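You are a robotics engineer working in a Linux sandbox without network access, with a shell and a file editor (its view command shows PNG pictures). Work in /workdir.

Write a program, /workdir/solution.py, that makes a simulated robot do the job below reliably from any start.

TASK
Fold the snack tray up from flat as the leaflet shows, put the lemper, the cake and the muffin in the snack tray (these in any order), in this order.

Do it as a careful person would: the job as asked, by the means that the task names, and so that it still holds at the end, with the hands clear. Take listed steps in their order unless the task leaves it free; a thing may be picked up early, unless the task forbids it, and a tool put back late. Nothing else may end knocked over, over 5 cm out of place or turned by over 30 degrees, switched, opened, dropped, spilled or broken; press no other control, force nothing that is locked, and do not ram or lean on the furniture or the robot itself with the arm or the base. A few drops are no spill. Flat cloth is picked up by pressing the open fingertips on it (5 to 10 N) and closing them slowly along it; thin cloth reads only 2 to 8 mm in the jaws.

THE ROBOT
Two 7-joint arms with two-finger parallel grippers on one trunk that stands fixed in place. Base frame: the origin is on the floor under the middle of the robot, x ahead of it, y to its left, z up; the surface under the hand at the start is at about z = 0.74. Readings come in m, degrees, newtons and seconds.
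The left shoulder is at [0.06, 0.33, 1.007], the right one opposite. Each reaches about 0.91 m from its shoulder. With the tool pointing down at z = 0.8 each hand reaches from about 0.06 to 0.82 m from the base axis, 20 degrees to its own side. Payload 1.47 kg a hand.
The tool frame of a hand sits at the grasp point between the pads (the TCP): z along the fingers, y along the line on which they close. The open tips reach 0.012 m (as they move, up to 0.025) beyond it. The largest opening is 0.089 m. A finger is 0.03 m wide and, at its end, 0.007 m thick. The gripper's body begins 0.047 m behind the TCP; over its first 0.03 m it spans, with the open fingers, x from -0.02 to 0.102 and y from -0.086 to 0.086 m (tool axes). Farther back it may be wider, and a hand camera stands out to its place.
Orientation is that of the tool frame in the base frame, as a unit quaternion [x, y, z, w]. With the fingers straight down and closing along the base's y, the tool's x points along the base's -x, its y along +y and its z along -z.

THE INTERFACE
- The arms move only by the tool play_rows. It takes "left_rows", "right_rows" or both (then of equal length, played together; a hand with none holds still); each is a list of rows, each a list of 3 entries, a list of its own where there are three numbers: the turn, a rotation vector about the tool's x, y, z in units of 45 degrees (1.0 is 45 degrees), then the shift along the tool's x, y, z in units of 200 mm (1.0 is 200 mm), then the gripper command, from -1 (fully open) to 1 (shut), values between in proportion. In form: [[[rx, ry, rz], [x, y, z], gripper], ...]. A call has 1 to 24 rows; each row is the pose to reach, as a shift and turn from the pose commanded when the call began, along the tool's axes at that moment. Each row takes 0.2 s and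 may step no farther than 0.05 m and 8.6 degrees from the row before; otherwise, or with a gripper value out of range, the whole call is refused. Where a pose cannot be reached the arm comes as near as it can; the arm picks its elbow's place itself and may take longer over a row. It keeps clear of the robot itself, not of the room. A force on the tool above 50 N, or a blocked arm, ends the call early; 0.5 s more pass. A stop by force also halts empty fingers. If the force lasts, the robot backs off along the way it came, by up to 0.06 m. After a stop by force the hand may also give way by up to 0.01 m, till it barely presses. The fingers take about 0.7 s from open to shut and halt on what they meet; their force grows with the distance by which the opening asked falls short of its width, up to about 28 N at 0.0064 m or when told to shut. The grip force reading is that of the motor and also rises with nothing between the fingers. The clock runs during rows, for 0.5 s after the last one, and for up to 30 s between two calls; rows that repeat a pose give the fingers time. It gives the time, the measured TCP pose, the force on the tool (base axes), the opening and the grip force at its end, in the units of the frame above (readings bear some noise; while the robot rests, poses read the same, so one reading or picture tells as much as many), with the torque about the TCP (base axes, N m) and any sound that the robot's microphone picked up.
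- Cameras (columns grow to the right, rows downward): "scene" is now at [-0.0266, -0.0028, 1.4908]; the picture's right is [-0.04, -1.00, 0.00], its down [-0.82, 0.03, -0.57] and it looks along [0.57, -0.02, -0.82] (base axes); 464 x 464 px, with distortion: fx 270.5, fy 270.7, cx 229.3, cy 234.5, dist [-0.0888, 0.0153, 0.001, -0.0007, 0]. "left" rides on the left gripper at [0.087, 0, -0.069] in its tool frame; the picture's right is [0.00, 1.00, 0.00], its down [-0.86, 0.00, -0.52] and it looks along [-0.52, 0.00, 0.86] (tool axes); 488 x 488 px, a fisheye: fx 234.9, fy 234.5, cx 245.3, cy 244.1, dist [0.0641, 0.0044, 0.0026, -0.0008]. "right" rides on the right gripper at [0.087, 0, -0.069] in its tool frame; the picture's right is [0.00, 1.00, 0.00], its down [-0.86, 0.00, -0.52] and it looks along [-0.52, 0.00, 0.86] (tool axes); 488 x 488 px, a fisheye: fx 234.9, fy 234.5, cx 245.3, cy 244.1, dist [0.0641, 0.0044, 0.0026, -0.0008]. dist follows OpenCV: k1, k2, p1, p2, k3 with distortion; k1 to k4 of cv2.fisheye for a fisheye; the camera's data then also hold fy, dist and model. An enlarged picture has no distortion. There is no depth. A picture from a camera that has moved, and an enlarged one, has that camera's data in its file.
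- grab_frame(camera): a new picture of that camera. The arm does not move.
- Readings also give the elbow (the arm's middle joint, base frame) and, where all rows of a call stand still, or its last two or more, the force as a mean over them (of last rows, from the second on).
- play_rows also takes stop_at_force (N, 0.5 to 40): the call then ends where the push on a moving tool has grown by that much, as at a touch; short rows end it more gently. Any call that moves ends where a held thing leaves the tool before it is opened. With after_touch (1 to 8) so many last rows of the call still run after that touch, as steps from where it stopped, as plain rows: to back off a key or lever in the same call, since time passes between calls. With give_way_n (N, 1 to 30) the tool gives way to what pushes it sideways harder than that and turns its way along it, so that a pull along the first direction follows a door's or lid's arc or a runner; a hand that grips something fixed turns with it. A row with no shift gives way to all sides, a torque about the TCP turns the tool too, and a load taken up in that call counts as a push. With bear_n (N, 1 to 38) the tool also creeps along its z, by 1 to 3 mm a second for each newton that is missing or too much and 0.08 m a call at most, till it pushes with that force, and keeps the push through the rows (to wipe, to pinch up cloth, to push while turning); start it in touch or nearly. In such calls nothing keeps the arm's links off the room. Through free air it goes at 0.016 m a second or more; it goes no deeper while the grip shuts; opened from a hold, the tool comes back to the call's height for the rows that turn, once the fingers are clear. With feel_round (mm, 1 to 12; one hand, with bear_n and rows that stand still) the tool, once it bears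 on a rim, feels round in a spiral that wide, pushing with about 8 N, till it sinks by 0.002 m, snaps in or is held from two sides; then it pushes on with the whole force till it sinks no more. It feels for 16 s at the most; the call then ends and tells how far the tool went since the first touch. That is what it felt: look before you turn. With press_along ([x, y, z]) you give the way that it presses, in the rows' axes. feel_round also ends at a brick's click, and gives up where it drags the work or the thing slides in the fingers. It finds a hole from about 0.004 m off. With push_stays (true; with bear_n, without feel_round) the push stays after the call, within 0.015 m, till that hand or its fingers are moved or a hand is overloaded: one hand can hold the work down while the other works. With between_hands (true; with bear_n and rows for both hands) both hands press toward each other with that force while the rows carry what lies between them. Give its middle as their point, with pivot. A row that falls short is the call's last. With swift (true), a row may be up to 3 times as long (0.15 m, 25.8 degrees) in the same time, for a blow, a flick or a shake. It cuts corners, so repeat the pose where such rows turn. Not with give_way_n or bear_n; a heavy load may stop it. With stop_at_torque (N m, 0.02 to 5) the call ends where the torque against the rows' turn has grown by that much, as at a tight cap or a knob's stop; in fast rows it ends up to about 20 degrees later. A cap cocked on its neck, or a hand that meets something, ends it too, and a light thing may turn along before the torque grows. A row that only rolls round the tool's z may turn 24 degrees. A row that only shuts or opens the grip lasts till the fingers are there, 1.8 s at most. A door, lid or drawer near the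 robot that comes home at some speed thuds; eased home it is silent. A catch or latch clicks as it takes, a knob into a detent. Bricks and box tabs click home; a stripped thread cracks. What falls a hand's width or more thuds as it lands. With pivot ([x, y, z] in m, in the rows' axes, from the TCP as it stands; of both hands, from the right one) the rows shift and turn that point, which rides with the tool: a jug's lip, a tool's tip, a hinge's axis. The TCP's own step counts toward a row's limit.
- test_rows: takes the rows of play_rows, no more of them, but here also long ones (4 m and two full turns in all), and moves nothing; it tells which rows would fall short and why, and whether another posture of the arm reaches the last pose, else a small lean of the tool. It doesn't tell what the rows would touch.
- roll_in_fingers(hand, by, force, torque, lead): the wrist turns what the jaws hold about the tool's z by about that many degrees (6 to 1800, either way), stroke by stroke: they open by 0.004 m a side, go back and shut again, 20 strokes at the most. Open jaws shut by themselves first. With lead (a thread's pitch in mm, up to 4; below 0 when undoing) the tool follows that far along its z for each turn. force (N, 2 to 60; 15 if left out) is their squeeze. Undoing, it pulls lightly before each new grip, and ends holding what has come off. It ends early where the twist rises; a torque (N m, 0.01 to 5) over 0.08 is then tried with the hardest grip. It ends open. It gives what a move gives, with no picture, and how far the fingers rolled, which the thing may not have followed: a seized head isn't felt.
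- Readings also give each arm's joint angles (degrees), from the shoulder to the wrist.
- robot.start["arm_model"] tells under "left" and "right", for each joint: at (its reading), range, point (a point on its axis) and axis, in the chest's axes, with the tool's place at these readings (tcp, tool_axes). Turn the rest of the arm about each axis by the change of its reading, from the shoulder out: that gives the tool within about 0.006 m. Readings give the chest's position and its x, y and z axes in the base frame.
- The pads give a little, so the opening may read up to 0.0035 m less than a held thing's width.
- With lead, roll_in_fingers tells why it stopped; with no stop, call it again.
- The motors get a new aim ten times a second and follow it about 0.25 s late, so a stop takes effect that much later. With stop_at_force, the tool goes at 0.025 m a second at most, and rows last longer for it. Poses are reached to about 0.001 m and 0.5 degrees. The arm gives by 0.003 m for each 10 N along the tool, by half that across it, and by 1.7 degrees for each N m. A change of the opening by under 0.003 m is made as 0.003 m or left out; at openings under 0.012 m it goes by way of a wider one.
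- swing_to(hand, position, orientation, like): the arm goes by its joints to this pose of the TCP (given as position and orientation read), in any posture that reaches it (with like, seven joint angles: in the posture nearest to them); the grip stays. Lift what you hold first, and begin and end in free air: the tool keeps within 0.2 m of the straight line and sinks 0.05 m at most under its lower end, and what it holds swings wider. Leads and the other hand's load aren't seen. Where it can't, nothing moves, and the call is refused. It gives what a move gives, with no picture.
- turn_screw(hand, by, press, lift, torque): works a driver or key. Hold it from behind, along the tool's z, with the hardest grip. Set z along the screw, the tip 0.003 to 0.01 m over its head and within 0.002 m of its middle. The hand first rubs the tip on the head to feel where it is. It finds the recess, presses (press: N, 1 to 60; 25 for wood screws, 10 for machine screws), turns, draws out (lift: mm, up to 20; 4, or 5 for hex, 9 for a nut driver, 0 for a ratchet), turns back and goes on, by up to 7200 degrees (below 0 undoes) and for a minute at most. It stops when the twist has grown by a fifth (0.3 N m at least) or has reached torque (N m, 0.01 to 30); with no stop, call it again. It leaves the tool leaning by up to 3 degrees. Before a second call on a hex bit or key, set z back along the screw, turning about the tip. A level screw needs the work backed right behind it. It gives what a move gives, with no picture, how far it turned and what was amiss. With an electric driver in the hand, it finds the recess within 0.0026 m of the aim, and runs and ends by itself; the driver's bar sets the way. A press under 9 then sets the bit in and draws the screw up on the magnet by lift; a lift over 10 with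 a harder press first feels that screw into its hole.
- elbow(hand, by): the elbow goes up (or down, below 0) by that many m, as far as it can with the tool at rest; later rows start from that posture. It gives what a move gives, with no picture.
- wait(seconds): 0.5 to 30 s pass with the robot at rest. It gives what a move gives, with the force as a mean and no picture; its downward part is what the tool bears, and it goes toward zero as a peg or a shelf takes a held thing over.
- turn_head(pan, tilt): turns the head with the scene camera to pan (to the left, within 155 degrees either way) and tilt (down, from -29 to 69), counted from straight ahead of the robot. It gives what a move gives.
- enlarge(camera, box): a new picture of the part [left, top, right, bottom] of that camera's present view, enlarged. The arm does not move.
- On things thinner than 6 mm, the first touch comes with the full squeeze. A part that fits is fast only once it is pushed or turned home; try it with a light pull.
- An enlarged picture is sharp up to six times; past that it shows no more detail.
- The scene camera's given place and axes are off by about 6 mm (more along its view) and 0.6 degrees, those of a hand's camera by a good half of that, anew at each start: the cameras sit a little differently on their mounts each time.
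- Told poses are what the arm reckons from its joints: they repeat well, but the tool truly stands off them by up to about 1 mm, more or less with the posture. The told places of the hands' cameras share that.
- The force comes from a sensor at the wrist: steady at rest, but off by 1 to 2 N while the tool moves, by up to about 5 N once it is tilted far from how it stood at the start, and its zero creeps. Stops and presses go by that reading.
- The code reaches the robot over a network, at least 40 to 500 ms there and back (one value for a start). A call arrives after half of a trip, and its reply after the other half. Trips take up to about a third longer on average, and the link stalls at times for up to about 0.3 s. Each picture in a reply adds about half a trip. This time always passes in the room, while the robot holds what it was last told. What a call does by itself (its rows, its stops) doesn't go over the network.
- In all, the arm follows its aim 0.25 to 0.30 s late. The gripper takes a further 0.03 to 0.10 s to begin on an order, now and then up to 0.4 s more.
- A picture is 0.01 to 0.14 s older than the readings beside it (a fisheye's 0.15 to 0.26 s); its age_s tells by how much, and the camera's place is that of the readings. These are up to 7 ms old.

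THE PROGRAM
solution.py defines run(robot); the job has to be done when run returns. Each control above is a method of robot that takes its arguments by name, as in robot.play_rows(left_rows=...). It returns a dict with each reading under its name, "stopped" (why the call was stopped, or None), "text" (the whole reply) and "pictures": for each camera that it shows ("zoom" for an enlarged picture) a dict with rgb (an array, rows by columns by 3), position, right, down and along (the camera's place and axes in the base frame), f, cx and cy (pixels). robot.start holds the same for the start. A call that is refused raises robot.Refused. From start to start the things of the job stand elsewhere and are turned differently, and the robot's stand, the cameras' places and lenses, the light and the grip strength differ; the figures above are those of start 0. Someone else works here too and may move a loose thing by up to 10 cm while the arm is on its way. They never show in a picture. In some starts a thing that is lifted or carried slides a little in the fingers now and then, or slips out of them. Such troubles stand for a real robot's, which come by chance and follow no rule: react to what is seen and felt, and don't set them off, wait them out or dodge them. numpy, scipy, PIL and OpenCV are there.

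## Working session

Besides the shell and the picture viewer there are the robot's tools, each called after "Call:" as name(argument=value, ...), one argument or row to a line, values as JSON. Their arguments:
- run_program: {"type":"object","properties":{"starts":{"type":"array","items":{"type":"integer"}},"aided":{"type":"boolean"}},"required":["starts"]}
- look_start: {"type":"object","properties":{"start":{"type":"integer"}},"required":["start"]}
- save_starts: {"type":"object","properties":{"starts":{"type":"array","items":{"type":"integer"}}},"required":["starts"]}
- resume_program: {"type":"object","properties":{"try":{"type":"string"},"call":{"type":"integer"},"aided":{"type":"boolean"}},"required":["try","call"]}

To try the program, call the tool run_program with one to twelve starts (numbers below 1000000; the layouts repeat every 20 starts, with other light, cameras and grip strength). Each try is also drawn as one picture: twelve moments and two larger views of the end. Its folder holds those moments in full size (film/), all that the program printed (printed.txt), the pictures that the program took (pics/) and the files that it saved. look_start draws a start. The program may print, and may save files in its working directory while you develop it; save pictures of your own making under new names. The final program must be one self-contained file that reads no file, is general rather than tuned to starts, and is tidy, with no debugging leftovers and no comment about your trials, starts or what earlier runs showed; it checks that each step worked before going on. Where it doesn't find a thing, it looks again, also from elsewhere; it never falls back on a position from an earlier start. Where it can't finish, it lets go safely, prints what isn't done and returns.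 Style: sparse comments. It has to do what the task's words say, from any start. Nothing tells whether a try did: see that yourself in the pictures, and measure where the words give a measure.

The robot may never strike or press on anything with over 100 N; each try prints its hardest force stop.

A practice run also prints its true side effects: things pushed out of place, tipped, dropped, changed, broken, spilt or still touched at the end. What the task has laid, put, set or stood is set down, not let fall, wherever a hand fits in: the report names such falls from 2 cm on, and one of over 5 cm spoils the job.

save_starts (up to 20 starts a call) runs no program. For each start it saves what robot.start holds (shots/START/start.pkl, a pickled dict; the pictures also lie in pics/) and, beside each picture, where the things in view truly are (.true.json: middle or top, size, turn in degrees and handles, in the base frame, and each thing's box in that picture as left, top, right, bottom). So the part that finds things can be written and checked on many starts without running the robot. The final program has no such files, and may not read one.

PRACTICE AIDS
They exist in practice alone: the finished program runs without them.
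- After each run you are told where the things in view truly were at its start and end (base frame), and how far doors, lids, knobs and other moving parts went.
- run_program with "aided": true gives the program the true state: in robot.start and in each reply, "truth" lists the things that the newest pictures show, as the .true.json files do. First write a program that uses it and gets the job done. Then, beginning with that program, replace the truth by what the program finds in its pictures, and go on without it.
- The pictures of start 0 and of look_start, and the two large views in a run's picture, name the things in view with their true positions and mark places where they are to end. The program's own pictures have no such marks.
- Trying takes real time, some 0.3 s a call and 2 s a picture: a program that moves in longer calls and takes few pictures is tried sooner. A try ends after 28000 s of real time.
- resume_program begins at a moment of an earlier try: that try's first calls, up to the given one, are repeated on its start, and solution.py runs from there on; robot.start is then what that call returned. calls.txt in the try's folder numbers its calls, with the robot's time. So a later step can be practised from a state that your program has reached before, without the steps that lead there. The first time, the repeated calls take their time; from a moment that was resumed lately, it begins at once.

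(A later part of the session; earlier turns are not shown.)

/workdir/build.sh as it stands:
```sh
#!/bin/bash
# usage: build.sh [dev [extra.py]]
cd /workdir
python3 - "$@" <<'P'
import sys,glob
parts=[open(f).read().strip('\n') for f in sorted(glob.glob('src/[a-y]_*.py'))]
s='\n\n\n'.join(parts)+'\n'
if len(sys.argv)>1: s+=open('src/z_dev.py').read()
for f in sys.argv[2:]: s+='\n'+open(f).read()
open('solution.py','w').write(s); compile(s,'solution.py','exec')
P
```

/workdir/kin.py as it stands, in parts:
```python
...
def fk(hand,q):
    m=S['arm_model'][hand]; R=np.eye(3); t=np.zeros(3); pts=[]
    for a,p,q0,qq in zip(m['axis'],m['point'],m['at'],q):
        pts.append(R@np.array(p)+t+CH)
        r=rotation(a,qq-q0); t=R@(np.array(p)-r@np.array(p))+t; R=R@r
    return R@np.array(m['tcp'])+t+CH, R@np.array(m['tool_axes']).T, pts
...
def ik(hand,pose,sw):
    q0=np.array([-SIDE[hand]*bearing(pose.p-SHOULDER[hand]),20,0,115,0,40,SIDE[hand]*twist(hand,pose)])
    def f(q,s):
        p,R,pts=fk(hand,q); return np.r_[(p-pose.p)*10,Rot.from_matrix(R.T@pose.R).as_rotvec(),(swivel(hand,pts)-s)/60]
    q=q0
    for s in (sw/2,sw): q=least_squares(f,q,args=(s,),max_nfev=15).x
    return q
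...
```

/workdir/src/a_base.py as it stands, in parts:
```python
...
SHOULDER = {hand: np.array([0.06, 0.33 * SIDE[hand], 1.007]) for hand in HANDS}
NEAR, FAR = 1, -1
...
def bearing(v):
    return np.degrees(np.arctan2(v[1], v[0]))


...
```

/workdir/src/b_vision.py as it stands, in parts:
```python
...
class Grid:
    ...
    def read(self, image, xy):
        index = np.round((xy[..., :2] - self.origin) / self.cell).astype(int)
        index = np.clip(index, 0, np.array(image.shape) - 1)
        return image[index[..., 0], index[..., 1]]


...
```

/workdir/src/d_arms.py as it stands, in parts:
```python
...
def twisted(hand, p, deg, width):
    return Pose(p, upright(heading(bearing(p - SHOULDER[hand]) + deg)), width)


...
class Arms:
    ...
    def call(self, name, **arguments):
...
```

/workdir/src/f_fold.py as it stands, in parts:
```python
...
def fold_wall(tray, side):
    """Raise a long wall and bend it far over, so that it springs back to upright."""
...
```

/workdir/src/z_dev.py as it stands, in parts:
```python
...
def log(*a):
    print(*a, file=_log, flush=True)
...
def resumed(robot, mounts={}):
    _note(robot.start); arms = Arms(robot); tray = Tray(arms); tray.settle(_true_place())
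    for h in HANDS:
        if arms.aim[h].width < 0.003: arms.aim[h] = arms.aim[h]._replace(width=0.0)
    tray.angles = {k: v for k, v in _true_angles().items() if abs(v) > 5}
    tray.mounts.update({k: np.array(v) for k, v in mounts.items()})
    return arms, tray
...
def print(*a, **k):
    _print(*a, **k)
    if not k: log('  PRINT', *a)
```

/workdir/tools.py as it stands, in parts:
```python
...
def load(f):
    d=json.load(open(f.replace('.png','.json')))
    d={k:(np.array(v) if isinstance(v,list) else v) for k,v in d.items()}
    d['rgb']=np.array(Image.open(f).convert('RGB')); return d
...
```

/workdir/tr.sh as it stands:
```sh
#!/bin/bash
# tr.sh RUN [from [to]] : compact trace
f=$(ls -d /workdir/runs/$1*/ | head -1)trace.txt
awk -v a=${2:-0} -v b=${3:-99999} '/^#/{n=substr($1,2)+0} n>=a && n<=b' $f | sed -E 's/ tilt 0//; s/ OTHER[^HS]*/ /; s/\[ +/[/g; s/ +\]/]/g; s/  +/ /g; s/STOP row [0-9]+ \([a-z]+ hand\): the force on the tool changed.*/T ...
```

Call:
run_program(
  starts=[19,0,3,4,6,7,8,9],
  aided=true,
)

```text
start 19: the program ran to its end; ended at 352 s after 189 calls; force stops 0; side effects: none; picture: runs/059_start19/film.png
truly, at the start (base frame, m): snack tray middle [0.466, 0.257, 0.741], turned -61.0 degrees; lemper middle [0.403, -0.128, 0.766], turned 59.0 degrees; snack tray inside top [0.469, 0.259, 0.743], turned -61.0 degrees; cake middle [0.442, -0.061, 0.765], turned -26.0 degrees; muffin middle [0.48, 0.006, 0.767], turned -29.0 degrees; cake board middle [0.442, -0.061, 0.744], turned -29.0 degrees; snack tray front wall middle [0.395, 0.218, 0.741], turned to -0.0 degrees (shut 90.0, open 0.0); snack tray left front ear middle [0.338, 0.323, 0.741], turned to -0.0 degrees (shut 90.0, open 0.0); snack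 tray left outer wall middle [0.406, 0.364, 0.741], turned to 0.0 degrees (shut 90.0, open 0.0); snack tray right front ear middle [0.455, 0.114, 0.741], turned to 0.0 degrees (shut 90.0, open 0.0); snack tray back wall middle [0.536, 0.297, 0.741], turned to -0.0 degrees (shut 90.0, open 0.0); snack tray right outer wall middle [0.525, 0.15, 0.741], turned to 0.0 degrees (shut 90.0, open 0.0); snack tray left wall top middle [0.393, 0.388, 0.741], turned to -0.0 degrees (shut 90.0, open 0.0); snack tray right wall top middle [0.539, 0.126, 0.741], turned to -0.0 degrees (shut 90.0, open 0.0); snack tray left inner wall middle [0.38, 0.412, 0.741], turned to -0.0 degrees (shut 90.0, open 0.0); sieve disc middle [0.645, -0.285, 0.75], turned -90.0 degrees
truly, at the end (base frame, m): snack tray middle [0.383, 0.296, 0.741], turned -96.0 degrees; lemper middle [0.403, -0.128, 0.766], turned 59.0 degrees; snack tray inside top [0.387, 0.295, 0.743], turned -96.0 degrees; cake middle [0.442, -0.061, 0.765], turned -26.0 degrees; muffin middle [0.48, 0.006, 0.767], turned -29.0 degrees; snack tray right inner wall middle [0.364, 0.12, 0.742], turned to 0.0 degrees (shut 90.0, open 0.0); snack tray left inner wall middle [0.402, 0.471, 0.742], turned to 0.0 degrees (shut 90.0, open 0.0); cake board middle [0.442, -0.061, 0.744], turned -29.0 degrees; snack tray right wall top middle [0.367, 0.147, 0.742], turned to 0.0 degrees (shut 90.0, open 0.0); snack tray left wall top middle [0.399, 0.445, 0.742], turned to 0.0 degrees (shut 90.0, open 0.0); snack tray left front ear middle [0.319, 0.423, 0.751], turned to 0.0 degrees (shut 90.0, open 0.0); snack tray right outer wall middle [0.37, 0.174, 0.742], turned to 0.0 degrees (shut 90.0, open 0.0); snack tray left outer wall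 middle [0.396, 0.418, 0.742], turned to 0.0 degrees (shut 90.0, open 0.0); snack tray right back ear middle [0.449, 0.168, 0.742], turned to 0.0 degrees (shut 90.0, open 0.0); snack tray right front ear middle [0.294, 0.185, 0.751], turned to 0.0 degrees (shut 90.0, open 0.0); snack tray left back ear middle [0.475, 0.406, 0.742], turned to 0.1 degrees (shut 90.0, open 0.0)
truly, parts that move: snack tray front wall turns from 90 (shut) to 0 (open) degrees: -0 at the start, -0 to 53.8 on the way, 24.1 at the end; snack tray left front ear turns from 90 (shut) to 0 (open) degrees: -0 at the start, -0 to -0 on the way, 0 at the end; snack tray left outer wall turns from 90 (shut) to 0 (open) degrees: 0 at the start, 0 to 0 on the way, 0 at the end; snack tray right front ear turns from 90 (shut) to 0 (open) degrees: 0 at the start, 0 to 0 on the way, 0 at the end; snack tray back wall turns from 90 (shut) to 0 (open) degrees: -0 at the start, -0 to -0 on the way, 0 at the end; snack tray right outer wall turns from 90 (shut) to 0 (open) degrees: 0 at the start, 0 to 0 on the way, 0 at the end; snack tray left wall top turns from 90 (shut) to 0 (open) degrees: -0 at the start, -0 to -0 on the way, 0 at the end; snack tray right wall top turns from 90 (shut) to 0 (open) degrees: -0 at the start, -0 to -0 on the way, 0 at the end
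Trouble with the near wall: the right arm fell short.
Trouble with the near wall: the right arm fell short.
Trouble with the near wall: the right arm fell short.
Trouble with the near wall: the right arm fell short.
Not done: the near wall, the far wall, the left ears, the right ears, the right end, the left end, the snacks.

start 0: the program ran to its end; ended at 722 s after 363 calls; force stops 0; side effects: none; picture: runs/059_start0/film.png
truly, at the start (base frame, m): snack tray middle [0.48, 0.072, 0.741], turned 112.0 degrees; lemper middle [0.573, -0.264, 0.766], turned 174.0 degrees; snack tray inside top [0.477, 0.071, 0.743], turned 112.0 degrees; cake middle [0.495, -0.259, 0.765], turned 89.0 degrees; muffin middle [0.418, -0.253, 0.767], turned 86.0 degrees; snack tray back wall middle [0.406, 0.041, 0.741], turned to -0.0 degrees (shut 90.0, open 0.0); snack tray right outer wall middle [0.434, 0.186, 0.741], turned to 0.0 degrees (shut 90.0, open 0.0); snack tray front wall middle [0.555, 0.103, 0.741], turned to -0.0 degrees (shut 90.0, open 0.0); snack tray right back ear middle [0.361, 0.152, 0.741], turned to -0.0 degrees (shut 90.0, open 0.0); snack tray right wall top middle [0.423, 0.211, 0.741], turned to -0.0 degrees (shut 90.0, open 0.0); snack tray right front ear middle [0.508, 0.213, 0.741], turned to 0.0 degrees (shut 90.0, open 0.0); snack tray right inner wall middle [0.413, 0.236, 0.741], turned to -0.0 degrees (shut 90.0, open 0.0); snack tray left outer wall middle [0.527, -0.041, 0.741], turned to 0.0 degrees (shut 90.0, open 0.0); snack tray left back ear middle [0.453, -0.068, 0.741], turned to 0.0 degrees (shut 90.0, open 0.0); snack tray left front ear middle [0.599, -0.008, 0.741], turned to -0.0 degrees (shut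 90.0, open 0.0); snack tray left wall top middle [0.537, -0.066, 0.741], turned to -0.0 degrees (shut 90.0, open 0.0)
truly, at the end (base frame, m): snack tray middle [0.462, 0.095, 0.741], turned 93.0 degrees; lemper middle [0.461, 0.139, 0.76], turned -176.0 degrees; snack tray inside top [0.458, 0.095, 0.743], turned 93.0 degrees; cake middle [0.461, 0.086, 0.759], turned 4.0 degrees; muffin middle [0.467, 0.043, 0.761], turned 119.0 degrees; cake board middle [0.495, -0.259, 0.744], turned 86.0 degrees; snack tray right wall top middle [0.457, 0.19, 0.79], turned to 82.1 degrees (shut 90.0, open 0.0); snack tray left wall top middle [0.467, 0.0, 0.79], turned to 81.5 degrees (shut 90.0, open 0.0); snack tray left back ear middle [0.435, -0.002, 0.765], turned to 89.5 degrees (shut 90.0, open 0.0); snack tray right outer wall middle [0.457, 0.193, 0.766], turned to 89.4 degrees (shut 90.0, open 0.0); snack tray right inner wall middle [0.457, 0.186, 0.767], turned to 96.9 degrees (shut 90.0, open 0.0); snack tray left outer wall middle [0.467, -0.004, 0.766], turned to 89.4 degrees (shut 90.0, open 0.0); snack tray left inner wall middle [0.467, 0.004, 0.767], turned to 97.6 degrees (shut 90.0, open 0.0); snack tray back wall middle [0.405, 0.092, 0.766], turned to 89.4 degrees (shut 90.0, open 0.0); snack tray front wall middle [0.519, 0.098, 0.766], turned to 89.4 degrees (shut 90.0, open 0.0); sieve disc middle [0.545, -0.485, 0.75], turned -90.0 degrees
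truly, parts that move: snack tray back wall turns from 90 (shut) to 0 (open) degrees: -0 at the start, -0 to 161.5 on the way, 89.4 at the end; snack tray right outer wall turns from 90 (shut) to 0 (open) degrees: 0 at the start, 0 to 90.4 on the way, 89.4 at the end; snack tray front wall turns from 90 (shut) to 0 (open) degrees: -0 at the start, -0 to 161.1 on the way, 89.4 at the end; snack tray right back ear turns from 90 (shut) to 0 (open) degrees: -0 at the start, -78.9 to 157.4 on the way, 89.5 at the end; snack tray right wall top turns from 90 (shut) to 0 (open) degrees: -0 at the start, -0 to 98.4 on the way, 82.1 at the end; snack tray right front ear turns from 90 (shut) to 0 (open) degrees: 0 at the start, -78.9 to 156.7 on the way, 89.5 at the end; snack tray right inner wall turns from 90 (shut) to 0 (open) degrees: -0 at the start, -0 to 109.6 on the way, 96.9 at the end; snack tray left outer wall turns from 90 (shut) to 0 (open) degrees: 0 at the start, 0 to 90 on the way, 89.4 at the end
The tray is folded and the snacks are in it.

start 3: the program ran to its end; ended at 736 s after 406 calls; force stops 0; side effects: none; picture: runs/059_start3/film.png
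truly, at the start (base frame, m): snack tray middle [0.452, 0.145, 0.741], turned -63.0 degrees; lemper middle [0.375, -0.201, 0.766], turned 24.0 degrees; snack tray inside top [0.455, 0.146, 0.743], turned -63.0 degrees; cake middle [0.445, -0.166, 0.765], turned -61.0 degrees; muffin middle [0.514, -0.132, 0.767], turned -64.0 degrees; snack tray front wall middle [0.38, 0.108, 0.741], turned to -0.0 degrees (shut 90.0, open 0.0); snack tray back wall middle [0.523, 0.182, 0.741], turned to -0.0 degrees (shut 90.0, open 0.0); snack tray right outer wall middle [0.508, 0.036, 0.741], turned to 0.0 degrees (shut 90.0, open 0.0); snack tray left outer wall middle [0.396, 0.253, 0.741], turned to 0.0 degrees (shut 90.0, open 0.0); snack tray right front ear middle [0.436, 0.002, 0.741], turned to 0.0 degrees (shut 90.0, open 0.0); snack tray left front ear middle [0.327, 0.214, 0.741], turned to -0.0 degrees (shut 90.0, open 0.0); snack tray right wall top middle [0.52, 0.011, 0.741], turned to -0.0 degrees (shut 90.0, open 0.0); snack tray right back ear middle [0.577, 0.075, 0.741], turned to -0.0 degrees (shut 90.0, open 0.0); snack tray left back ear middle [0.467, 0.287, 0.741], turned to 0.0 degrees (shut 90.0, open 0.0); snack tray left wall top middle [0.383, 0.278, 0.741], turned to -0.0 degrees (shut 90.0, open 0.0); snack tray right inner wall middle [0.533, -0.012, 0.741], turned to -0.0 degrees (shut 90.0, open 0.0)
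truly, at the end (base frame, m): snack tray middle [0.438, 0.168, 0.741], turned -84.0 degrees; lemper middle [0.433, 0.211, 0.76], turned 6.0 degrees; snack tray inside top [0.442, 0.168, 0.743], turned -84.0 degrees; cake middle [0.439, 0.156, 0.759], turned 6.0 degrees; muffin middle [0.443, 0.115, 0.761], turned -42.0 degrees; cake board middle [0.445, -0.166, 0.744], turned -64.0 degrees; snack tray left wall top middle [0.428, 0.262, 0.79], turned to 82.8 degrees (shut 90.0, open 0.0); snack tray right wall top middle [0.448, 0.073, 0.79], turned to 82.3 degrees (shut 90.0, open 0.0); snack tray left outer wall middle [0.428, 0.266, 0.766], turned to 89.4 degrees (shut 90.0, open 0.0); snack tray left inner wall middle [0.428, 0.258, 0.767], turned to 96.3 degrees (shut 90.0, open 0.0); snack tray right outer wall middle [0.448, 0.07, 0.766], turned to 89.4 degrees (shut 90.0, open 0.0); snack tray right inner wall middle [0.448, 0.077, 0.767], turned to 96.8 degrees (shut 90.0, open 0.0); snack tray front wall middle [0.382, 0.162, 0.766], turned to 89.4 degrees (shut 90.0, open 0.0); snack tray back wall middle [0.494, 0.174, 0.766], turned to 89.4 degrees (shut 90.0, open 0.0); sieve disc middle [0.545, -0.385, 0.75], turned -90.0 degrees; pulp bag middle [0.685, -0.385, 0.772], turned -90.0 degrees
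truly, parts that move: snack tray front wall turns from 90 (shut) to 0 (open) degrees: -0 at the start, -0 to 161.5 on the way, 89.4 at the end; snack tray back wall turns from 90 (shut) to 0 (open) degrees: -0 at the start, -0 to 161.1 on the way, 89.4 at the end; snack tray right outer wall turns from 90 (shut) to 0 (open) degrees: 0 at the start, 0 to 90.5 on the way, 89.4 at the end; snack tray left outer wall turns from 90 (shut) to 0 (open) degrees: 0 at the start, 0 to 90.5 on the way, 89.4 at the end; snack tray right front ear turns from 90 (shut) to 0 (open) degrees: 0 at the start, -78.9 to 157.7 on the way, 89.5 at the end; snack tray left front ear turns from 90 (shut) to 0 (open) degrees: -0 at the start, -78.9 to 158.1 on the way, 89.5 at the end; snack tray right wall top turns from 90 (shut) to 0 (open) degrees: -0 at the start, -0 to 88.7 on the way, 82.3 at the end; snack tray right back ear turns from 90 (shut) to 0 (open) degrees: -0 at the start, -78.9 to 155.4 on the way, 89.5 at the end
The tray is folded and the snacks are in it.

start 4: the program ran to its end; ended at 743 s after 402 calls; force stops 0; side effects: none; picture: runs/059_start4/film.png
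truly, at the start (base frame, m): snack tray middle [0.558, 0.193, 0.741], turned -71.0 degrees; lemper middle [0.663, -0.093, 0.766], turned -156.0 degrees; snack tray inside top [0.562, 0.195, 0.743], turned -71.0 degrees; cake middle [0.593, -0.128, 0.765], turned 119.0 degrees; muffin middle [0.524, -0.163, 0.767], turned 116.0 degrees; snack tray front wall middle [0.482, 0.167, 0.741], turned to -0.0 degrees (shut 90.0, open 0.0); snack tray left front ear middle [0.444, 0.28, 0.741], turned to -0.0 degrees (shut 90.0, open 0.0); snack tray left outer wall middle [0.518, 0.309, 0.741], turned to 0.0 degrees (shut 90.0, open 0.0); cake board middle [0.593, -0.128, 0.744], turned 116.0 degrees; snack tray left wall top middle [0.509, 0.335, 0.741], turned to -0.0 degrees (shut 90.0, open 0.0); snack tray left inner wall middle [0.5, 0.36, 0.741], turned to -0.0 degrees (shut 90.0, open 0.0); snack tray right front ear middle [0.523, 0.054, 0.741], turned to 0.0 degrees (shut 90.0, open 0.0); snack tray back wall middle [0.634, 0.22, 0.741], turned to -0.0 degrees (shut 90.0, open 0.0); snack tray left back ear middle [0.593, 0.332, 0.741], turned to 0.0 degrees (shut 90.0, open 0.0); snack tray right outer wall middle [0.599, 0.078, 0.741], turned to 0.0 degrees (shut 90.0, open 0.0); snack tray right wall top middle [0.608, 0.052, 0.741], turned to -0.0 degrees (shut 90.0, open 0.0)
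truly, at the end (base frame, m): snack tray middle [0.459, 0.145, 0.741], turned -87.0 degrees; lemper middle [0.457, 0.191, 0.76], turned 4.0 degrees; snack tray inside top [0.463, 0.146, 0.743], turned -87.0 degrees; cake middle [0.459, 0.136, 0.759], turned -176.0 degrees; muffin middle [0.463, 0.094, 0.761], turned 145.0 degrees; snack tray left wall top middle [0.454, 0.241, 0.79], turned to 83.5 degrees (shut 90.0, open 0.0); snack tray right wall top middle [0.465, 0.05, 0.79], turned to 84.0 degrees (shut 90.0, open 0.0); snack tray right front ear middle [0.433, 0.049, 0.764], turned to 89.5 degrees (shut 90.0, open 0.0); snack tray left outer wall middle [0.454, 0.244, 0.766], turned to 89.4 degrees (shut 90.0, open 0.0); snack tray right outer wall middle [0.465, 0.047, 0.766], turned to 89.4 degrees (shut 90.0, open 0.0); snack tray left inner wall middle [0.454, 0.237, 0.767], turned to 95.6 degrees (shut 90.0, open 0.0); snack tray right inner wall middle [0.465, 0.054, 0.767], turned to 95.0 degrees (shut 90.0, open 0.0); cake board middle [0.593, -0.128, 0.744], turned 116.0 degrees; snack tray front wall middle [0.403, 0.142, 0.766], turned to 89.4 degrees (shut 90.0, open 0.0); snack tray back wall middle [0.516, 0.149, 0.766], turned to 89.4 degrees (shut 90.0, open 0.0); sieve disc middle [0.645, -0.335, 0.75], turned -90.0 degrees
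truly, parts that move: snack tray front wall turns from 90 (shut) to 0 (open) degrees: -0 at the start, -0 to 161.5 on the way, 89.4 at the end; snack tray left front ear turns from 90 (shut) to 0 (open) degrees: -0 at the start, -78.9 to 157.1 on the way, 89.5 at the end; snack tray left outer wall turns from 90 (shut) to 0 (open) degrees: 0 at the start, 0 to 90.4 on the way, 89.4 at the end; snack tray left wall top turns from 90 (shut) to 0 (open) degrees: -0 at the start, -0 to 99.5 on the way, 83.5 at the end; snack tray left inner wall turns from 90 (shut) to 0 (open) degrees: -0 at the start, -0 to 109.6 on the way, 95.6 at the end; snack tray right front ear turns from 90 (shut) to 0 (open) degrees: 0 at the start, -78.9 to 157.2 on the way, 89.5 at the end; snack tray back wall turns from 90 (shut) to 0 (open) degrees: -0 at the start, -0 to 161.1 on the way, 89.4 at the end; snack tray left back ear turns from 90 (shut) to 0 (open) degrees: 0 at the start, -78.9 to 154.8 on the way, 89.5 at the end
The tray is folded and the snacks are in it.

start 6: the program ran to its end; ended at 749 s after 395 calls; force stops 0; side effects: none; picture: runs/059_start6/film.png
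truly, at the start (base frame, m): snack tray middle [0.473, 0.249, 0.741], turned 29.0 degrees; lemper middle [0.651, -0.121, 0.766], turned 158.0 degrees; snack tray inside top [0.471, 0.252, 0.743], turned 29.0 degrees; cake middle [0.578, -0.094, 0.765], turned 73.0 degrees; muffin middle [0.505, -0.068, 0.767], turned 70.0 degrees; cake board middle [0.578, -0.094, 0.744], turned 70.0 degrees; snack tray left outer wall middle [0.365, 0.19, 0.741], turned to 0.0 degrees (shut 90.0, open 0.0); snack tray left wall top middle [0.341, 0.176, 0.741], turned to -0.0 degrees (shut 90.0, open 0.0); snack tray left back ear middle [0.33, 0.26, 0.741], turned to 0.0 degrees (shut 90.0, open 0.0); snack tray back wall middle [0.433, 0.319, 0.741], turned to -0.0 degrees (shut 90.0, open 0.0); snack tray left front ear middle [0.406, 0.122, 0.741], turned to -0.0 degrees (shut 90.0, open 0.0); snack tray left inner wall middle [0.318, 0.163, 0.741], turned to -0.0 degrees (shut 90.0, open 0.0); snack tray front wall middle [0.512, 0.178, 0.741], turned to -0.0 degrees (shut 90.0, open 0.0); snack tray right outer wall middle [0.58, 0.308, 0.741], turned to 0.0 degrees (shut 90.0, open 0.0); snack tray right back ear middle [0.539, 0.376, 0.741], turned to -0.0 degrees (shut 90.0, open 0.0); sieve disc middle [0.595, -0.285, 0.75], turned -90.0 degrees
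truly, at the end (base frame, m): snack tray middle [0.428, 0.168, 0.741], turned 96.0 degrees; lemper middle [0.423, 0.215, 0.76], turned -174.0 degrees; snack tray inside top [0.424, 0.168, 0.743], turned 96.0 degrees; cake middle [0.427, 0.16, 0.759], turned 6.0 degrees; muffin middle [0.435, 0.117, 0.761], turned 91.0 degrees; snack tray right wall top middle [0.418, 0.263, 0.79], turned to 84.1 degrees (shut 90.0, open 0.0); snack tray left wall top middle [0.438, 0.074, 0.79], turned to 85.2 degrees (shut 90.0, open 0.0); snack tray left back ear middle [0.406, 0.07, 0.764], turned to 89.5 degrees (shut 90.0, open 0.0); snack tray right outer wall middle [0.418, 0.266, 0.766], turned to 89.4 degrees (shut 90.0, open 0.0); snack tray right inner wall middle [0.419, 0.259, 0.767], turned to 95.0 degrees (shut 90.0, open 0.0); snack tray left outer wall middle [0.438, 0.07, 0.766], turned to 89.4 degrees (shut 90.0, open 0.0); snack tray left inner wall middle [0.438, 0.077, 0.767], turned to 93.9 degrees (shut 90.0, open 0.0); cake board middle [0.578, -0.094, 0.744], turned 70.0 degrees; snack tray back wall middle [0.372, 0.162, 0.766], turned to 89.4 degrees (shut 90.0, open 0.0); snack tray front wall middle [0.485, 0.174, 0.766], turned to 89.4 degrees (shut 90.0, open 0.0); sieve disc middle [0.595, -0.285, 0.75], turned -90.0 degrees
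truly, parts that move: snack tray left outer wall turns from 90 (shut) to 0 (open) degrees: 0 at the start, 0 to 89.7 on the way, 89.4 at the end; snack tray left wall top turns from 90 (shut) to 0 (open) degrees: -0 at the start, -0 to 96.4 on the way, 85.2 at the end; snack tray left back ear turns from 90 (shut) to 0 (open) degrees: 0 at the start, -78.9 to 160.8 on the way, 89.5 at the end; snack tray back wall turns from 90 (shut) to 0 (open) degrees: -0 at the start, -0 to 161.5 on the way, 89.4 at the end; snack tray left front ear turns from 90 (shut) to 0 (open) degrees: -0 at the start, -78.9 to 157 on the way, 89.5 at the end; snack tray left inner wall turns from 90 (shut) to 0 (open) degrees: -0 at the start, -0 to 103.8 on the way, 93.9 at the end; snack tray front wall turns from 90 (shut) to 0 (open) degrees: -0 at the start, -0 to 161.2 on the way, 89.4 at the end; snack tray right outer wall turns from 90 (shut) to 0 (open) degrees: 0 at the start, 0 to 90.4 on the way, 89.4 at the end
The tray is folded and the snacks are in it.

start 7: the program ran to its end; ended at 704 s after 363 calls; force stops 0; side effects: none; picture: runs/059_start7/film.png
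truly, at the start (base frame, m): snack tray middle [0.459, 0.085, 0.741], turned -104.0 degrees; lemper middle [0.451, -0.269, 0.766], turned -9.0 degrees; snack tray inside top [0.463, 0.084, 0.743], turned -104.0 degrees; cake middle [0.529, -0.278, 0.765], turned -94.0 degrees; muffin middle [0.605, -0.286, 0.767], turned -97.0 degrees; snack tray front wall middle [0.381, 0.105, 0.741], turned to -0.0 degrees (shut 90.0, open 0.0); snack tray left outer wall middle [0.489, 0.204, 0.741], turned to 0.0 degrees (shut 90.0, open 0.0); cake board middle [0.529, -0.278, 0.744], turned -97.0 degrees; snack tray left front ear middle [0.412, 0.221, 0.741], turned to -0.0 degrees (shut 90.0, open 0.0); snack tray back wall middle [0.538, 0.066, 0.741], turned to -0.0 degrees (shut 90.0, open 0.0); snack tray left wall top middle [0.496, 0.231, 0.741], turned to -0.0 degrees (shut 90.0, open 0.0); snack tray left back ear middle [0.565, 0.182, 0.741], turned to 0.0 degrees (shut 90.0, open 0.0); snack tray left inner wall middle [0.503, 0.257, 0.741], turned to -0.0 degrees (shut 90.0, open 0.0); snack tray right outer wall middle [0.429, -0.033, 0.741], turned to 0.0 degrees (shut 90.0, open 0.0); snack tray right front ear middle [0.353, -0.011, 0.741], turned to 0.0 degrees (shut 90.0, open 0.0); snack tray right back ear middle [0.507, -0.05, 0.741], turned to -0.0 degrees (shut 90.0, open 0.0)
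truly, at the end (base frame, m): snack tray middle [0.455, 0.106, 0.741], turned -89.0 degrees; lemper middle [0.455, 0.151, 0.76], turned 1.0 degrees; snack tray inside top [0.459, 0.106, 0.743], turned -89.0 degrees; cake middle [0.453, 0.096, 0.759], turned -179.0 degrees; muffin middle [0.456, 0.053, 0.761], turned -51.0 degrees; snack tray left wall top middle [0.454, 0.201, 0.79], turned to 85.9 degrees (shut 90.0, open 0.0); snack tray right wall top middle [0.456, 0.011, 0.79], turned to 82.0 degrees (shut 90.0, open 0.0); snack tray left outer wall middle [0.454, 0.205, 0.766], turned to 89.4 degrees (shut 90.0, open 0.0); snack tray right outer wall middle [0.456, 0.007, 0.766], turned to 89.4 degrees (shut 90.0, open 0.0); snack tray left inner wall middle [0.454, 0.197, 0.766], turned to 93.2 degrees (shut 90.0, open 0.0); snack tray right inner wall middle [0.456, 0.015, 0.767], turned to 97.1 degrees (shut 90.0, open 0.0); cake board middle [0.529, -0.278, 0.744], turned -97.0 degrees; snack tray front wall middle [0.398, 0.105, 0.766], turned to 89.4 degrees (shut 90.0, open 0.0); snack tray back wall middle [0.512, 0.107, 0.766], turned to 89.4 degrees (shut 90.0, open 0.0); tray leaflet middle [0.76, 0.193, 0.873], turned -107.0 degrees; sieve disc middle [0.645, -0.485, 0.75], turned -90.0 degrees
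truly, parts that move: snack tray front wall turns from 90 (shut) to 0 (open) degrees: -0 at the start, -0 to 161.5 on the way, 89.4 at the end; snack tray left outer wall turns from 90 (shut) to 0 (open) degrees: 0 at the start, 0 to 90.5 on the way, 89.4 at the end; snack tray left front ear turns from 90 (shut) to 0 (open) degrees: -0 at the start, -78.9 to 157.7 on the way, 89.5 at the end; snack tray back wall turns from 90 (shut) to 0 (open) degrees: -0 at the start, -0 to 161.1 on the way, 89.4 at the end; snack tray left wall top turns from 90 (shut) to 0 (open) degrees: -0 at the start, -0 to 99.3 on the way, 85.9 at the end; snack tray left back ear turns from 90 (shut) to 0 (open) degrees: 0 at the start, -78.9 to 156 on the way, 89.5 at the end; snack tray left inner wall turns from 90 (shut) to 0 (open) degrees: -0 at the start, -0 to 109.4 on the way, 93.2 at the end; snack tray right outer wall turns from 90 (shut) to 0 (open) degrees: 0 at the start, 0 to 90 on the way, 89.4 at the end
The tray is folded and the snacks are in it.

start 8: the program ran to its end; ended at 310 s after 174 calls; force stops 0; side effects: none; picture: runs/059_start8/film.png
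truly, at the start (base frame, m): snack tray middle [0.387, 0.126, 0.741], turned -123.0 degrees; lemper middle [0.397, -0.174, 0.766], turned -23.0 degrees; snack tray inside top [0.39, 0.124, 0.743], turned -123.0 degrees; cake middle [0.47, -0.202, 0.765], turned -108.0 degrees; muffin middle [0.542, -0.229, 0.767], turned -111.0 degrees; snack tray back wall middle [0.455, 0.083, 0.741], turned to -0.0 degrees (shut 90.0, open 0.0); snack tray left back ear middle [0.518, 0.184, 0.741], turned to 0.0 degrees (shut 90.0, open 0.0); snack tray left outer wall middle [0.452, 0.229, 0.741], turned to 0.0 degrees (shut 90.0, open 0.0); snack tray left wall top middle [0.467, 0.253, 0.741], turned to -0.0 degrees (shut 90.0, open 0.0); snack tray front wall middle [0.319, 0.17, 0.741], turned to -0.0 degrees (shut 90.0, open 0.0); cake board middle [0.47, -0.202, 0.744], turned -111.0 degrees; snack tray right back ear middle [0.389, -0.017, 0.741], turned to -0.0 degrees (shut 90.0, open 0.0); snack tray left inner wall middle [0.482, 0.275, 0.741], turned to -0.0 degrees (shut 90.0, open 0.0); snack tray left front ear middle [0.384, 0.27, 0.741], turned to -0.0 degrees (shut 90.0, open 0.0); snack tray right outer wall middle [0.321, 0.023, 0.741], turned to 0.0 degrees (shut 90.0, open 0.0); tray leaflet middle [0.674, 0.27, 0.873], turned -109.0 degrees
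truly, at the end (base frame, m): snack tray middle [0.351, 0.291, 0.741], turned -91.0 degrees; lemper middle [0.397, -0.174, 0.766], turned -23.0 degrees; snack tray inside top [0.355, 0.291, 0.743], turned -91.0 degrees; cake middle [0.47, -0.202, 0.765], turned -108.0 degrees; muffin middle [0.542, -0.229, 0.767], turned -111.0 degrees; snack tray right inner wall middle [0.348, 0.114, 0.742], turned to 0.0 degrees (shut 90.0, open 0.0); snack tray left inner wall middle [0.355, 0.467, 0.742], turned to -0.0 degrees (shut 90.0, open 0.0); snack tray right wall top middle [0.349, 0.141, 0.742], turned to 0.0 degrees (shut 90.0, open 0.0); snack tray left wall top middle [0.354, 0.441, 0.742], turned to 0.0 degrees (shut 90.0, open 0.0); snack tray right outer wall middle [0.349, 0.168, 0.742], turned to 0.0 degrees (shut 90.0, open 0.0); snack tray left outer wall middle [0.354, 0.413, 0.742], turned to 0.0 degrees (shut 90.0, open 0.0); snack tray right back ear middle [0.428, 0.17, 0.742], turned to 0.0 degrees (shut 90.0, open 0.0); snack tray left back ear middle [0.433, 0.409, 0.742], turned to 0.0 degrees (shut 90.0, open 0.0); snack tray right front ear middle [0.272, 0.173, 0.75], turned to 0.0 degrees (shut 90.0, open 0.0); snack tray left front ear middle [0.276, 0.412, 0.75], turned to 0.0 degrees (shut 90.0, open 0.0); cake board middle [0.47, -0.202, 0.744], turned -111.0 degrees
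truly, parts that move: snack tray back wall turns from 90 (shut) to 0 (open) degrees: -0 at the start, -0 to -0 on the way, 0 at the end; snack tray left back ear turns from 90 (shut) to 0 (open) degrees: 0 at the start, 0 to 0 on the way, 0 at the end; snack tray left outer wall turns from 90 (shut) to 0 (open) degrees: 0 at the start, 0 to 0 on the way, 0 at the end; snack tray left wall top turns from 90 (shut) to 0 (open) degrees: -0 at the start, -0 to -0 on the way, 0 at the end; snack tray front wall turns from 90 (shut) to 0 (open) degrees: -0 at the start, -0 to 52.8 on the way, 23.1 at the end; snack tray right back ear turns from 90 (shut) to 0 (open) degrees: -0 at the start, -0 to -0 on the way, 0 at the end; snack tray left inner wall turns from 90 (shut) to 0 (open) degrees: -0 at the start, -0 to -0 on the way, -0 at the end; snack tray left front ear turns from 90 (shut) to 0 (open) degrees: -0 at the start, -0 to 0.3 on the way, 0 at the end
Trouble with the near wall: the right arm fell short.
Trouble with the near wall: the right arm fell short.
Trouble with the near wall: the right arm fell short.
Trouble with the near wall: the right arm fell short.
Not done: the near wall, the far wall, the left ears, the right ears, the right end, the left end, the snacks.

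start 9: the program ran to its end; ended at 808 s after 396 calls; force stops 0; side effects: none; picture: runs/059_start9/film.png
truly, at the start (base frame, m): snack tray middle [0.575, 0.287, 0.741], turned 132.0 degrees; lemper middle [0.534, -0.196, 0.766], turned 146.0 degrees; snack tray inside top [0.572, 0.285, 0.743], turned 132.0 degrees; cake middle [0.468, -0.154, 0.765], turned 61.0 degrees; muffin middle [0.402, -0.113, 0.767], turned 58.0 degrees; snack tray right back ear middle [0.436, 0.323, 0.741], turned to -0.0 degrees (shut 90.0, open 0.0); snack tray back wall middle [0.515, 0.233, 0.741], turned to -0.0 degrees (shut 90.0, open 0.0); cake board middle [0.468, -0.154, 0.744], turned 58.0 degrees; snack tray right outer wall middle [0.493, 0.378, 0.741], turned to 0.0 degrees (shut 90.0, open 0.0); snack tray right wall top middle [0.475, 0.399, 0.741], turned to -0.0 degrees (shut 90.0, open 0.0); snack tray right inner wall middle [0.457, 0.419, 0.741], turned to -0.0 degrees (shut 90.0, open 0.0); snack tray left back ear middle [0.597, 0.146, 0.741], turned to 0.0 degrees (shut 90.0, open 0.0); snack tray right front ear middle [0.554, 0.429, 0.741], turned to 0.0 degrees (shut 90.0, open 0.0); snack tray front wall middle [0.635, 0.342, 0.741], turned to -0.0 degrees (shut 90.0, open 0.0); snack tray left outer wall middle [0.657, 0.197, 0.741], turned to 0.0 degrees (shut 90.0, open 0.0); snack tray left wall top middle [0.676, 0.176, 0.741], turned to -0.0 degrees (shut 90.0, open 0.0)
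truly, at the end (base frame, m): snack tray middle [0.462, 0.147, 0.741], turned 91.0 degrees; lemper middle [0.46, 0.193, 0.76], turned -179.0 degrees; snack tray inside top [0.458, 0.147, 0.743], turned 91.0 degrees; cake middle [0.459, 0.138, 0.759], turned 1.0 degrees; muffin middle [0.463, 0.095, 0.761], turned 73.0 degrees; cake board middle [0.468, -0.154, 0.744], turned 58.0 degrees; snack tray right wall top middle [0.46, 0.242, 0.79], turned to 84.7 degrees (shut 90.0, open 0.0); snack tray left wall top middle [0.464, 0.051, 0.79], turned to 86.4 degrees (shut 90.0, open 0.0); snack tray left back ear middle [0.432, 0.051, 0.764], turned to 89.5 degrees (shut 90.0, open 0.0); snack tray right outer wall middle [0.459, 0.245, 0.766], turned to 89.4 degrees (shut 90.0, open 0.0); snack tray left outer wall middle [0.464, 0.048, 0.766], turned to 89.4 degrees (shut 90.0, open 0.0); snack tray right inner wall middle [0.46, 0.238, 0.767], turned to 94.4 degrees (shut 90.0, open 0.0); snack tray left inner wall middle [0.464, 0.055, 0.766], turned to 92.7 degrees (shut 90.0, open 0.0); snack tray back wall middle [0.405, 0.145, 0.766], turned to 89.4 degrees (shut 90.0, open 0.0); snack tray front wall middle [0.519, 0.148, 0.766], turned to 89.4 degrees (shut 90.0, open 0.0); sieve disc middle [0.645, -0.335, 0.75], turned -90.0 degrees
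truly, parts that move: snack tray right back ear turns from 90 (shut) to 0 (open) degrees: -0 at the start, -78.9 to 157.3 on the way, 89.5 at the end; snack tray back wall turns from 90 (shut) to 0 (open) degrees: -0 at the start, -0 to 161.6 on the way, 89.4 at the end; snack tray right outer wall turns from 90 (shut) to 0 (open) degrees: 0 at the start, 0 to 90.5 on the way, 89.4 at the end; snack tray right wall top turns from 90 (shut) to 0 (open) degrees: -0 at the start, -0 to 99.1 on the way, 84.7 at the end; snack tray right inner wall turns from 90 (shut) to 0 (open) degrees: -0 at the start, -0 to 109.3 on the way, 94.4 at the end; snack tray left back ear turns from 90 (shut) to 0 (open) degrees: 0 at the start, -78.9 to 158.3 on the way, 89.5 at the end; snack tray right front ear turns from 90 (shut) to 0 (open) degrees: 0 at the start, -78.9 to 158.5 on the way, 89.5 at the end; snack tray front wall turns from 90 (shut) to 0 (open) degrees: -0 at the start, -0 to 161.1 on the way, 89.4 at the end
The tray is folded and the snacks are in it.
```

```bash
cd /workdir && for s in 19 8; do n=$(grep -m1 -B1 PRINT runs/059_start$s/trace.txt | head -1 | sed -E 's/^#([0-9]+).*/\1/'); grep -m1 -B14 PRINT runs/059_start$s/trace.txt | sed -E 's/ tilt 0.*OTHER/ OTHER/; s/\[ +/[/g; s/, /,/g; s/  +/ /g; s/work.fold_wall//; s/ g[0-9.]+ F/ F/g' | cut -c1-330 | (head -1; tail -5); done; grep -h COVER runs/059_*/trace.txt | awk '{print $3,$4}' | sort | uniq -c | awk '{printf "%s:%s ",$2,$3}'; cat kin.py | head -60
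```

```text
#55 87.6 work.prepare.calibrate L [50.4 4.7 126.9] w0.0 F[-0.2,0.3,0.1] q[-18,-14,14,145,4,49,-104] | [0.425 0.303 83. ] tilt 0 W -0/-0 L 0/0 -0/0/0 R 0/0 -0/0/0
#59 98.6 .lift_edge.travel R [-15.9 92.7 16.8] w34.8 F[0.0,0.0,0.0] q[66,49,7,77,-15,53,170] | [0.392 0.303 89. ] OTHER [407. 306.8 743.4] F[8.4,0.4,31.4] q[-18,7,9,149,45,37,-51]
cake:0.87 cake:0.88 cake:0.89 cake:0.90 cake:0.93 cake:0.95 cake:0.97 lemper:0.60 lemper:0.63 lemper:0.64 lemper:0.65 lemper:0.69 lemper:0.71 lemper:0.74 lemper:0.76 muffin:0.62 muffin:0.64 muffin:0.77 muffin:0.78 muffin:0.79 muffin:0.80 muffin:0.81 muffin:0.83 muffin:0.84 muffin:0.87 muffin:0.88 exec(open('vt.py').read()); exec(open('src/d_arms.py').read())
S=pickle.load(open('shots/1/start.pkl','rb')); CH=np.array([0,0,1.0068])
def fk(hand,q):
    m=S['arm_model'][hand]; R=np.eye(3); t=np.zeros(3); pts=[]
    for a,p,q0,qq in zip(m['axis'],m['point'],m['at'],q):
        pts.append(R@np.array(p)+t+CH)
        r=rotation(a,qq-q0); t=R@(np.array(p)-r@np.array(p))+t; R=R@r
    return R@np.array(m['tcp'])+t+CH, R@np.array(m['tool_axes']).T, pts
def swivel(hand,pts):
    s,e,w=pts[0],pts[3],pts[5]; a=unit(w-s); side=unit(np.cross(UP,a)); up=np.cross(a,side)
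    return np.degrees(np.arctan2((e-s)@side,(e-s)@up))   # + : elbow to the left
def ik(hand,pose,sw):
    q0=np.array([-SIDE[hand]*bearing(pose.p-SHOULDER[hand]),20,0,115,0,40,SIDE[hand]*twist(hand,pose)])
    def f(q,s):
        p,R,pts=fk(hand,q); return np.r_[(p-pose.p)*10,Rot.from_matrix(R.T@pose.R).as_rotvec(),(swivel(hand,pts)-s)/60]
    q=q0
    for s in (sw/2,sw): q=least_squares(f,q,args=(s,),max_nfev=15).x
    return q
if __name__=='__main__':
    for q in ([18,14,18,142,43,14,-174],[34,19,4,132,7,24,-136],[96,34,-27,106,-8,39,175],[58,43,0,98,43,18,-156],[82,49,-12,79,3,52,172]):
        p,R,pts=fk('right',q); print(p,R[:,2].round(2),round(swivel('right',pts)),pts[3])
    def poses(P):
        return {'nearhook':at_tip(P(-15,95,3),leaning(upright(-P.u),P.v,7)),'nearknk':at_tip(P(-65,122,10),leaning(upright(-P.u),P.v,20)),
          'farhold':at_tip(P(-5,15,3),leaning(upright(P.v),-P.u,27)),'endhook':at_tip(P(-190,0,3),leaning(upright(P.v),-P.u,7)),'endknk':at_tip(P(-215,0,7),leaning(upright(P.v),-P.u,20)),
          'ear':at_tip(P(-122,115,12),upright(-P.u))}
    for xyw in ((0.43,0.27,100),(0.45,0.2,95),(0.45,0.1,90),(0.52,0.1,85),(0.52,0.2,90),(0.4,0.1,95)):
        print(xyw)
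        for n,ps in poses(Place(*xyw)).items():
            print('  ',n,round(twist('right',ps)),[int(ik('right',ps,sw)[6]) for sw in (-30,-15,0,15,30)])
```

```bash
cd /workdir && for s in 19 8; do ./tr.sh 059_start$s | grep -m1 -B13 PRINT | sed -E 's/ L 0.*0\/-?0//; s/work.wall//' | cut -c1-250; done; python3 - <<'E'
import pickle
S=pickle.load(open('shots/1/start.pkl','rb'))
print(S['arm_model']['right']['range'],S['arm_model']['left']['range'])
E
```

```text
#58 93.1 work.prepare.calibrate L [29. 22.9 165.9] w0.0 F[0.1,0.1,0.2] q[-31,-25,29,144,14,58,-18] | [0.425 0.303 83.] W 0/0
#61 97.5 work.prepare.calibrate L [9.3 4.5 105.3] w0.0 F[0.0,-0.2,0.1] q[-48,-19,51,146,20,48,71] | [0.425 0.303 83.] W 0/0
#64 101.8 work.prepare.calibrate.aside L [262.3 76. 146.] w0.0 F[0.0,0.1,-0.1] q[-72,-10,34,136,8,53,81] | [0.425 0.303 83.] W 0/0
 MOUNTS err [0.1 -0.3] 0.3 [0.4253 0.3031 83.2526] agree 0.97 {'left': [-4.11,-0.98,0.84,0.09,0.03,-0.5],'right': [1.12,-0.75,0.38,-0.02,0.09,0.19]}
#65 106.2 .__init__.travel.turn_for.swing L [263.2 77.6 145.4] w0.0 F[-0.1,-0.1,-0.2] q[-39,-9,1,136,0,52,-24] | [0.425 0.303 83.] W 0/0
#66 109.5 .__init__.travel L [4.7 -15.2 17.1] w0.0 F[0.0,-0.1,0.1] q[-20,11,11,140,36,43,-46] | [0.425 0.303 83.] W 0/0
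#67 111.7 .__init__.land.lower L [4.8 -14.4 4.9] w0.0 F[0.1,0.3,0.5] q[-20,13,11,140,37,41,-47] | [0.426 0.303 83.] W 0/0 TOUCH
#68 113.6 .__init__.bear L [4.9 -14.1 2.9] w0.0 F[-11.3,-1.6,32.1] q[-20,14,11,140,37,41,-48] | [0.426 0.303 83.] W 0/0
#69 115.5 .__init__.slide.bear L [4.5 -14.2 3.] w0.0 F[9.1,-4.9,32.8] q[-20,13,12,141,39,40,-50] | [0.426 0.303 83.] W 0/0
#70 116.8 .__init__.slide.bear L [4.6 -14.2 3.] w0.0 F[8.2,-1.3,32.9] q[-20,13,11,141,39,40,-49] | [0.426 0.303 83.] W 0/0
#71 118.9 .look.travel R [-40.8 79.7 106.7] w34.7 F[0.4,0.2,0.5] q[67,44,-4,68,3,67,161] | [0.425 0.303 83.] W 0/0 
 FIT @73 err [0.3 0.1] 0.3 agree 0.94 moved 0.5 seen W 0/0
#74 122.0 .lift_edge.travel R [-20.4 88.8 90.3] w34.7 F[0.1,0.2,0.1] q[71,48,-6,65,-1,65,165] | [0.425 0.303 83.] W 0/0 SHORT arm can: row 1 (row 1: the arm would meet the other arm; short by 0.008 m and 1.0 degrees)
 PRINT Trouble with the near wall: the right arm fell short.
#60 100.5 .lift_edge.land.lower R [-16.4 93.5 3.4] w34.8 F[0.0,-0.2,0.6] q[66,50,7,77,-15,52,171] | [0.392 0.303 89.] W 0/0 TOUCH
#61 102.7 .lift_edge R [-15.2 85.6 3.5] w35.5 F[-4.5,-2.4,2.7] q[66,51,7,76,-15,52,170] | [0.392 0.303 89.] W 0/0 
#62 104.1 .lift_edge.bear R [-15.1 85. 3.3] w36.7 F[-9.7,-4.4,3.1] q[66,51,7,76,-15,52,170] | [0.392 0.303 89.] W 0/0 
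#63 105.6 .lift_edge.bear R [-15.2 84.2 3.7] w37.7 F[-15.4,0.7,1.5] q[65,51,7,76,-14,52,169] | [0.392 0.303 89.] W 0/0 
#64 107.2 .lift_edge.bear R [-15.1 83.9 5.6] w37.9 F[-16.0,2.0,-0.4] q[66,50,6,76,-15,52,170] | [0.392 0.303 89.] W 2/0 
#65 108.8 .lift_edge.bear R [-15.1 83.9 8.2] w37.9 F[-15.8,-1.1,-0.6] q[66,51,6,75,-15,53,170] | [0.392 0.303 89.] W 5/0 
#66 110.4 .lift_edge.bear R [-15.4 83.2 12.1] w37.9 F[-16.1,0.5,-0.8] q[66,50,7,76,-14,53,170] | [0.392 0.303 89.] W 10/0 
#67 112.0 .lift_edge.bear R [-15.1 82.2 16.3] w37.9 F[-16.3,0.5,-1.2] q[66,50,6,76,-15,53,170] | [0.392 0.303 89.] W 15/0 
#68 113.6 .lift_edge.bear R [-15.3 79.2 24.] w37.9 F[-16.6,-1.6,1.5] q[66,49,6,76,-15,54,170] | [0.392 0.303 89.] W 24/0 
#69 115.2 .lift_edge.bear R [-15.3 73.7 34.7] w37.9 F[-15.4,0.4,5.3] q[68,47,4,77,-17,53,172] | [0.392 0.303 89.] W 38/0 
#70 116.8 .lift_edge.bear R [-15.4 65.2 44.1] w37.7 F[-13.9,-2.4,10.3] q[68,47,3,76,-18,54,172] | [0.392 0.303 89.] W 53/0 
#71 119.7 .lift_edge R [-20.3 86.4 28.4] w35.3 F[0.3,0.0,0.1] q[78,46,-7,81,-12,50,173] | [0.392 0.303 89.] W 23/0 
#72 120.9  R [-50.6 111.2 35.1] w0.0 F[0.4,0.4,-0.1] q[89,39,-17,94,-10,44,174] | [0.392 0.303 89.] W 23/0 SHORT arm can: row 2 (row 2: the arm would meet the other arm; short by 0.02 m and 2.0 degrees)
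 PRINT Trouble with the near wall: the right arm fell short.
[[-175.0, 175.0], [-116.0, 118.0], [-175.0, 175.0], [-3.0, 181.0], [-175.0, 175.0], [-95.0, 178.0], [-175.0, 175.0]] [[-175.0, 175.0], [-116.0, 118.0], [-175.0, 175.0], [-3.0, 181.0], [-175.0, 175.0], [-95.0, 178.0], [-175.0, 175.0]]
```

```bash
cd /workdir && python3 - <<'E'
exec(open('kin.py').read().split("if __name__")[0])
for p,tw in (((0.38,0.57,0.91),-24),((0.38,0.42,0.91),0),((0.38,0.42,0.91),80),((0.38,0.42,0.91),-80)):
    ps=twisted('left',np.array(p),tw,0)
    for sw in (0,20,35):
        q=ik('left',ps,sw); print(p,tw,round(bearing(ps.p-SHOULDER['left'])),sw,q.round().astype(int),fk('left',q)[2][3].round(3))
E
cat > e.py <<'E'
def run(robot):
    arms,tray=resumed(robot,{'left': [-4.11,-0.98,0.84,0.09,0.03,-0.5],'right': [1.12,-0.75,0.38,-0.02,0.09,0.19]})
    def el(): log('   elbows',arms.reading['left_elbow'],arms.reading['right_elbow'],arms.reading['left_joint angles'])
    el(); arms.call('elbow',hand='left',by=-0.05); el()
    try: fold_wall(tray,NEAR)
    except Trouble as e: print(e)
    el()
E
./build.sh dev e.py
```

```text
(0.38, 0.57, 0.91) -24 37 0 [-37  -9   0 137   0  52 -24] [0.064 0.333 1.304]
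(0.38, 0.57, 0.91) -24 37 20 [ 29 -20 -63 136 -22  56  -7] [0.013 0.41  1.29 ]
(0.38, 0.57, 0.91) -24 37 35 [ 42 -33 -72 135 -36  62   5] [-0.017  0.465  1.26 ]
(0.38, 0.42, 0.91) 0 16 0 [-16 -23   0 149   0  54   0] [-0.003  0.312  1.297]
(0.38, 0.42, 0.91) 0 16 20 [ 24 -29 -38 148 -21  57  17] [-0.023  0.402  1.283]
(0.38, 0.42, 0.91) 0 16 35 [ 42 -39 -53 147 -34  63  28] [-0.03   0.467  1.255]
(0.38, 0.42, 0.91) 80 16 0 [-16 -23   0 149   0  54  80] [-0.003  0.312  1.297]
(0.38, 0.42, 0.91) 80 16 20 [ 24 -29 -38 148 -21  57  97] [-0.023  0.402  1.283]
(0.38, 0.42, 0.91) 80 16 35 [ 42 -39 -53 147 -34  63 108] [-0.03   0.467  1.255]
(0.38, 0.42, 0.91) -80 16 0 [-16 -23   0 149   0  54 -80] [-0.003  0.312  1.297]
(0.38, 0.42, 0.91) -80 16 20 [ 24 -29 -38 148 -21  57 -63] [-0.023  0.402  1.283]
(0.38, 0.42, 0.91) -80 16 35 [ 42 -39 -53 147 -34  63 -52] [-0.03   0.467  1.255]
```

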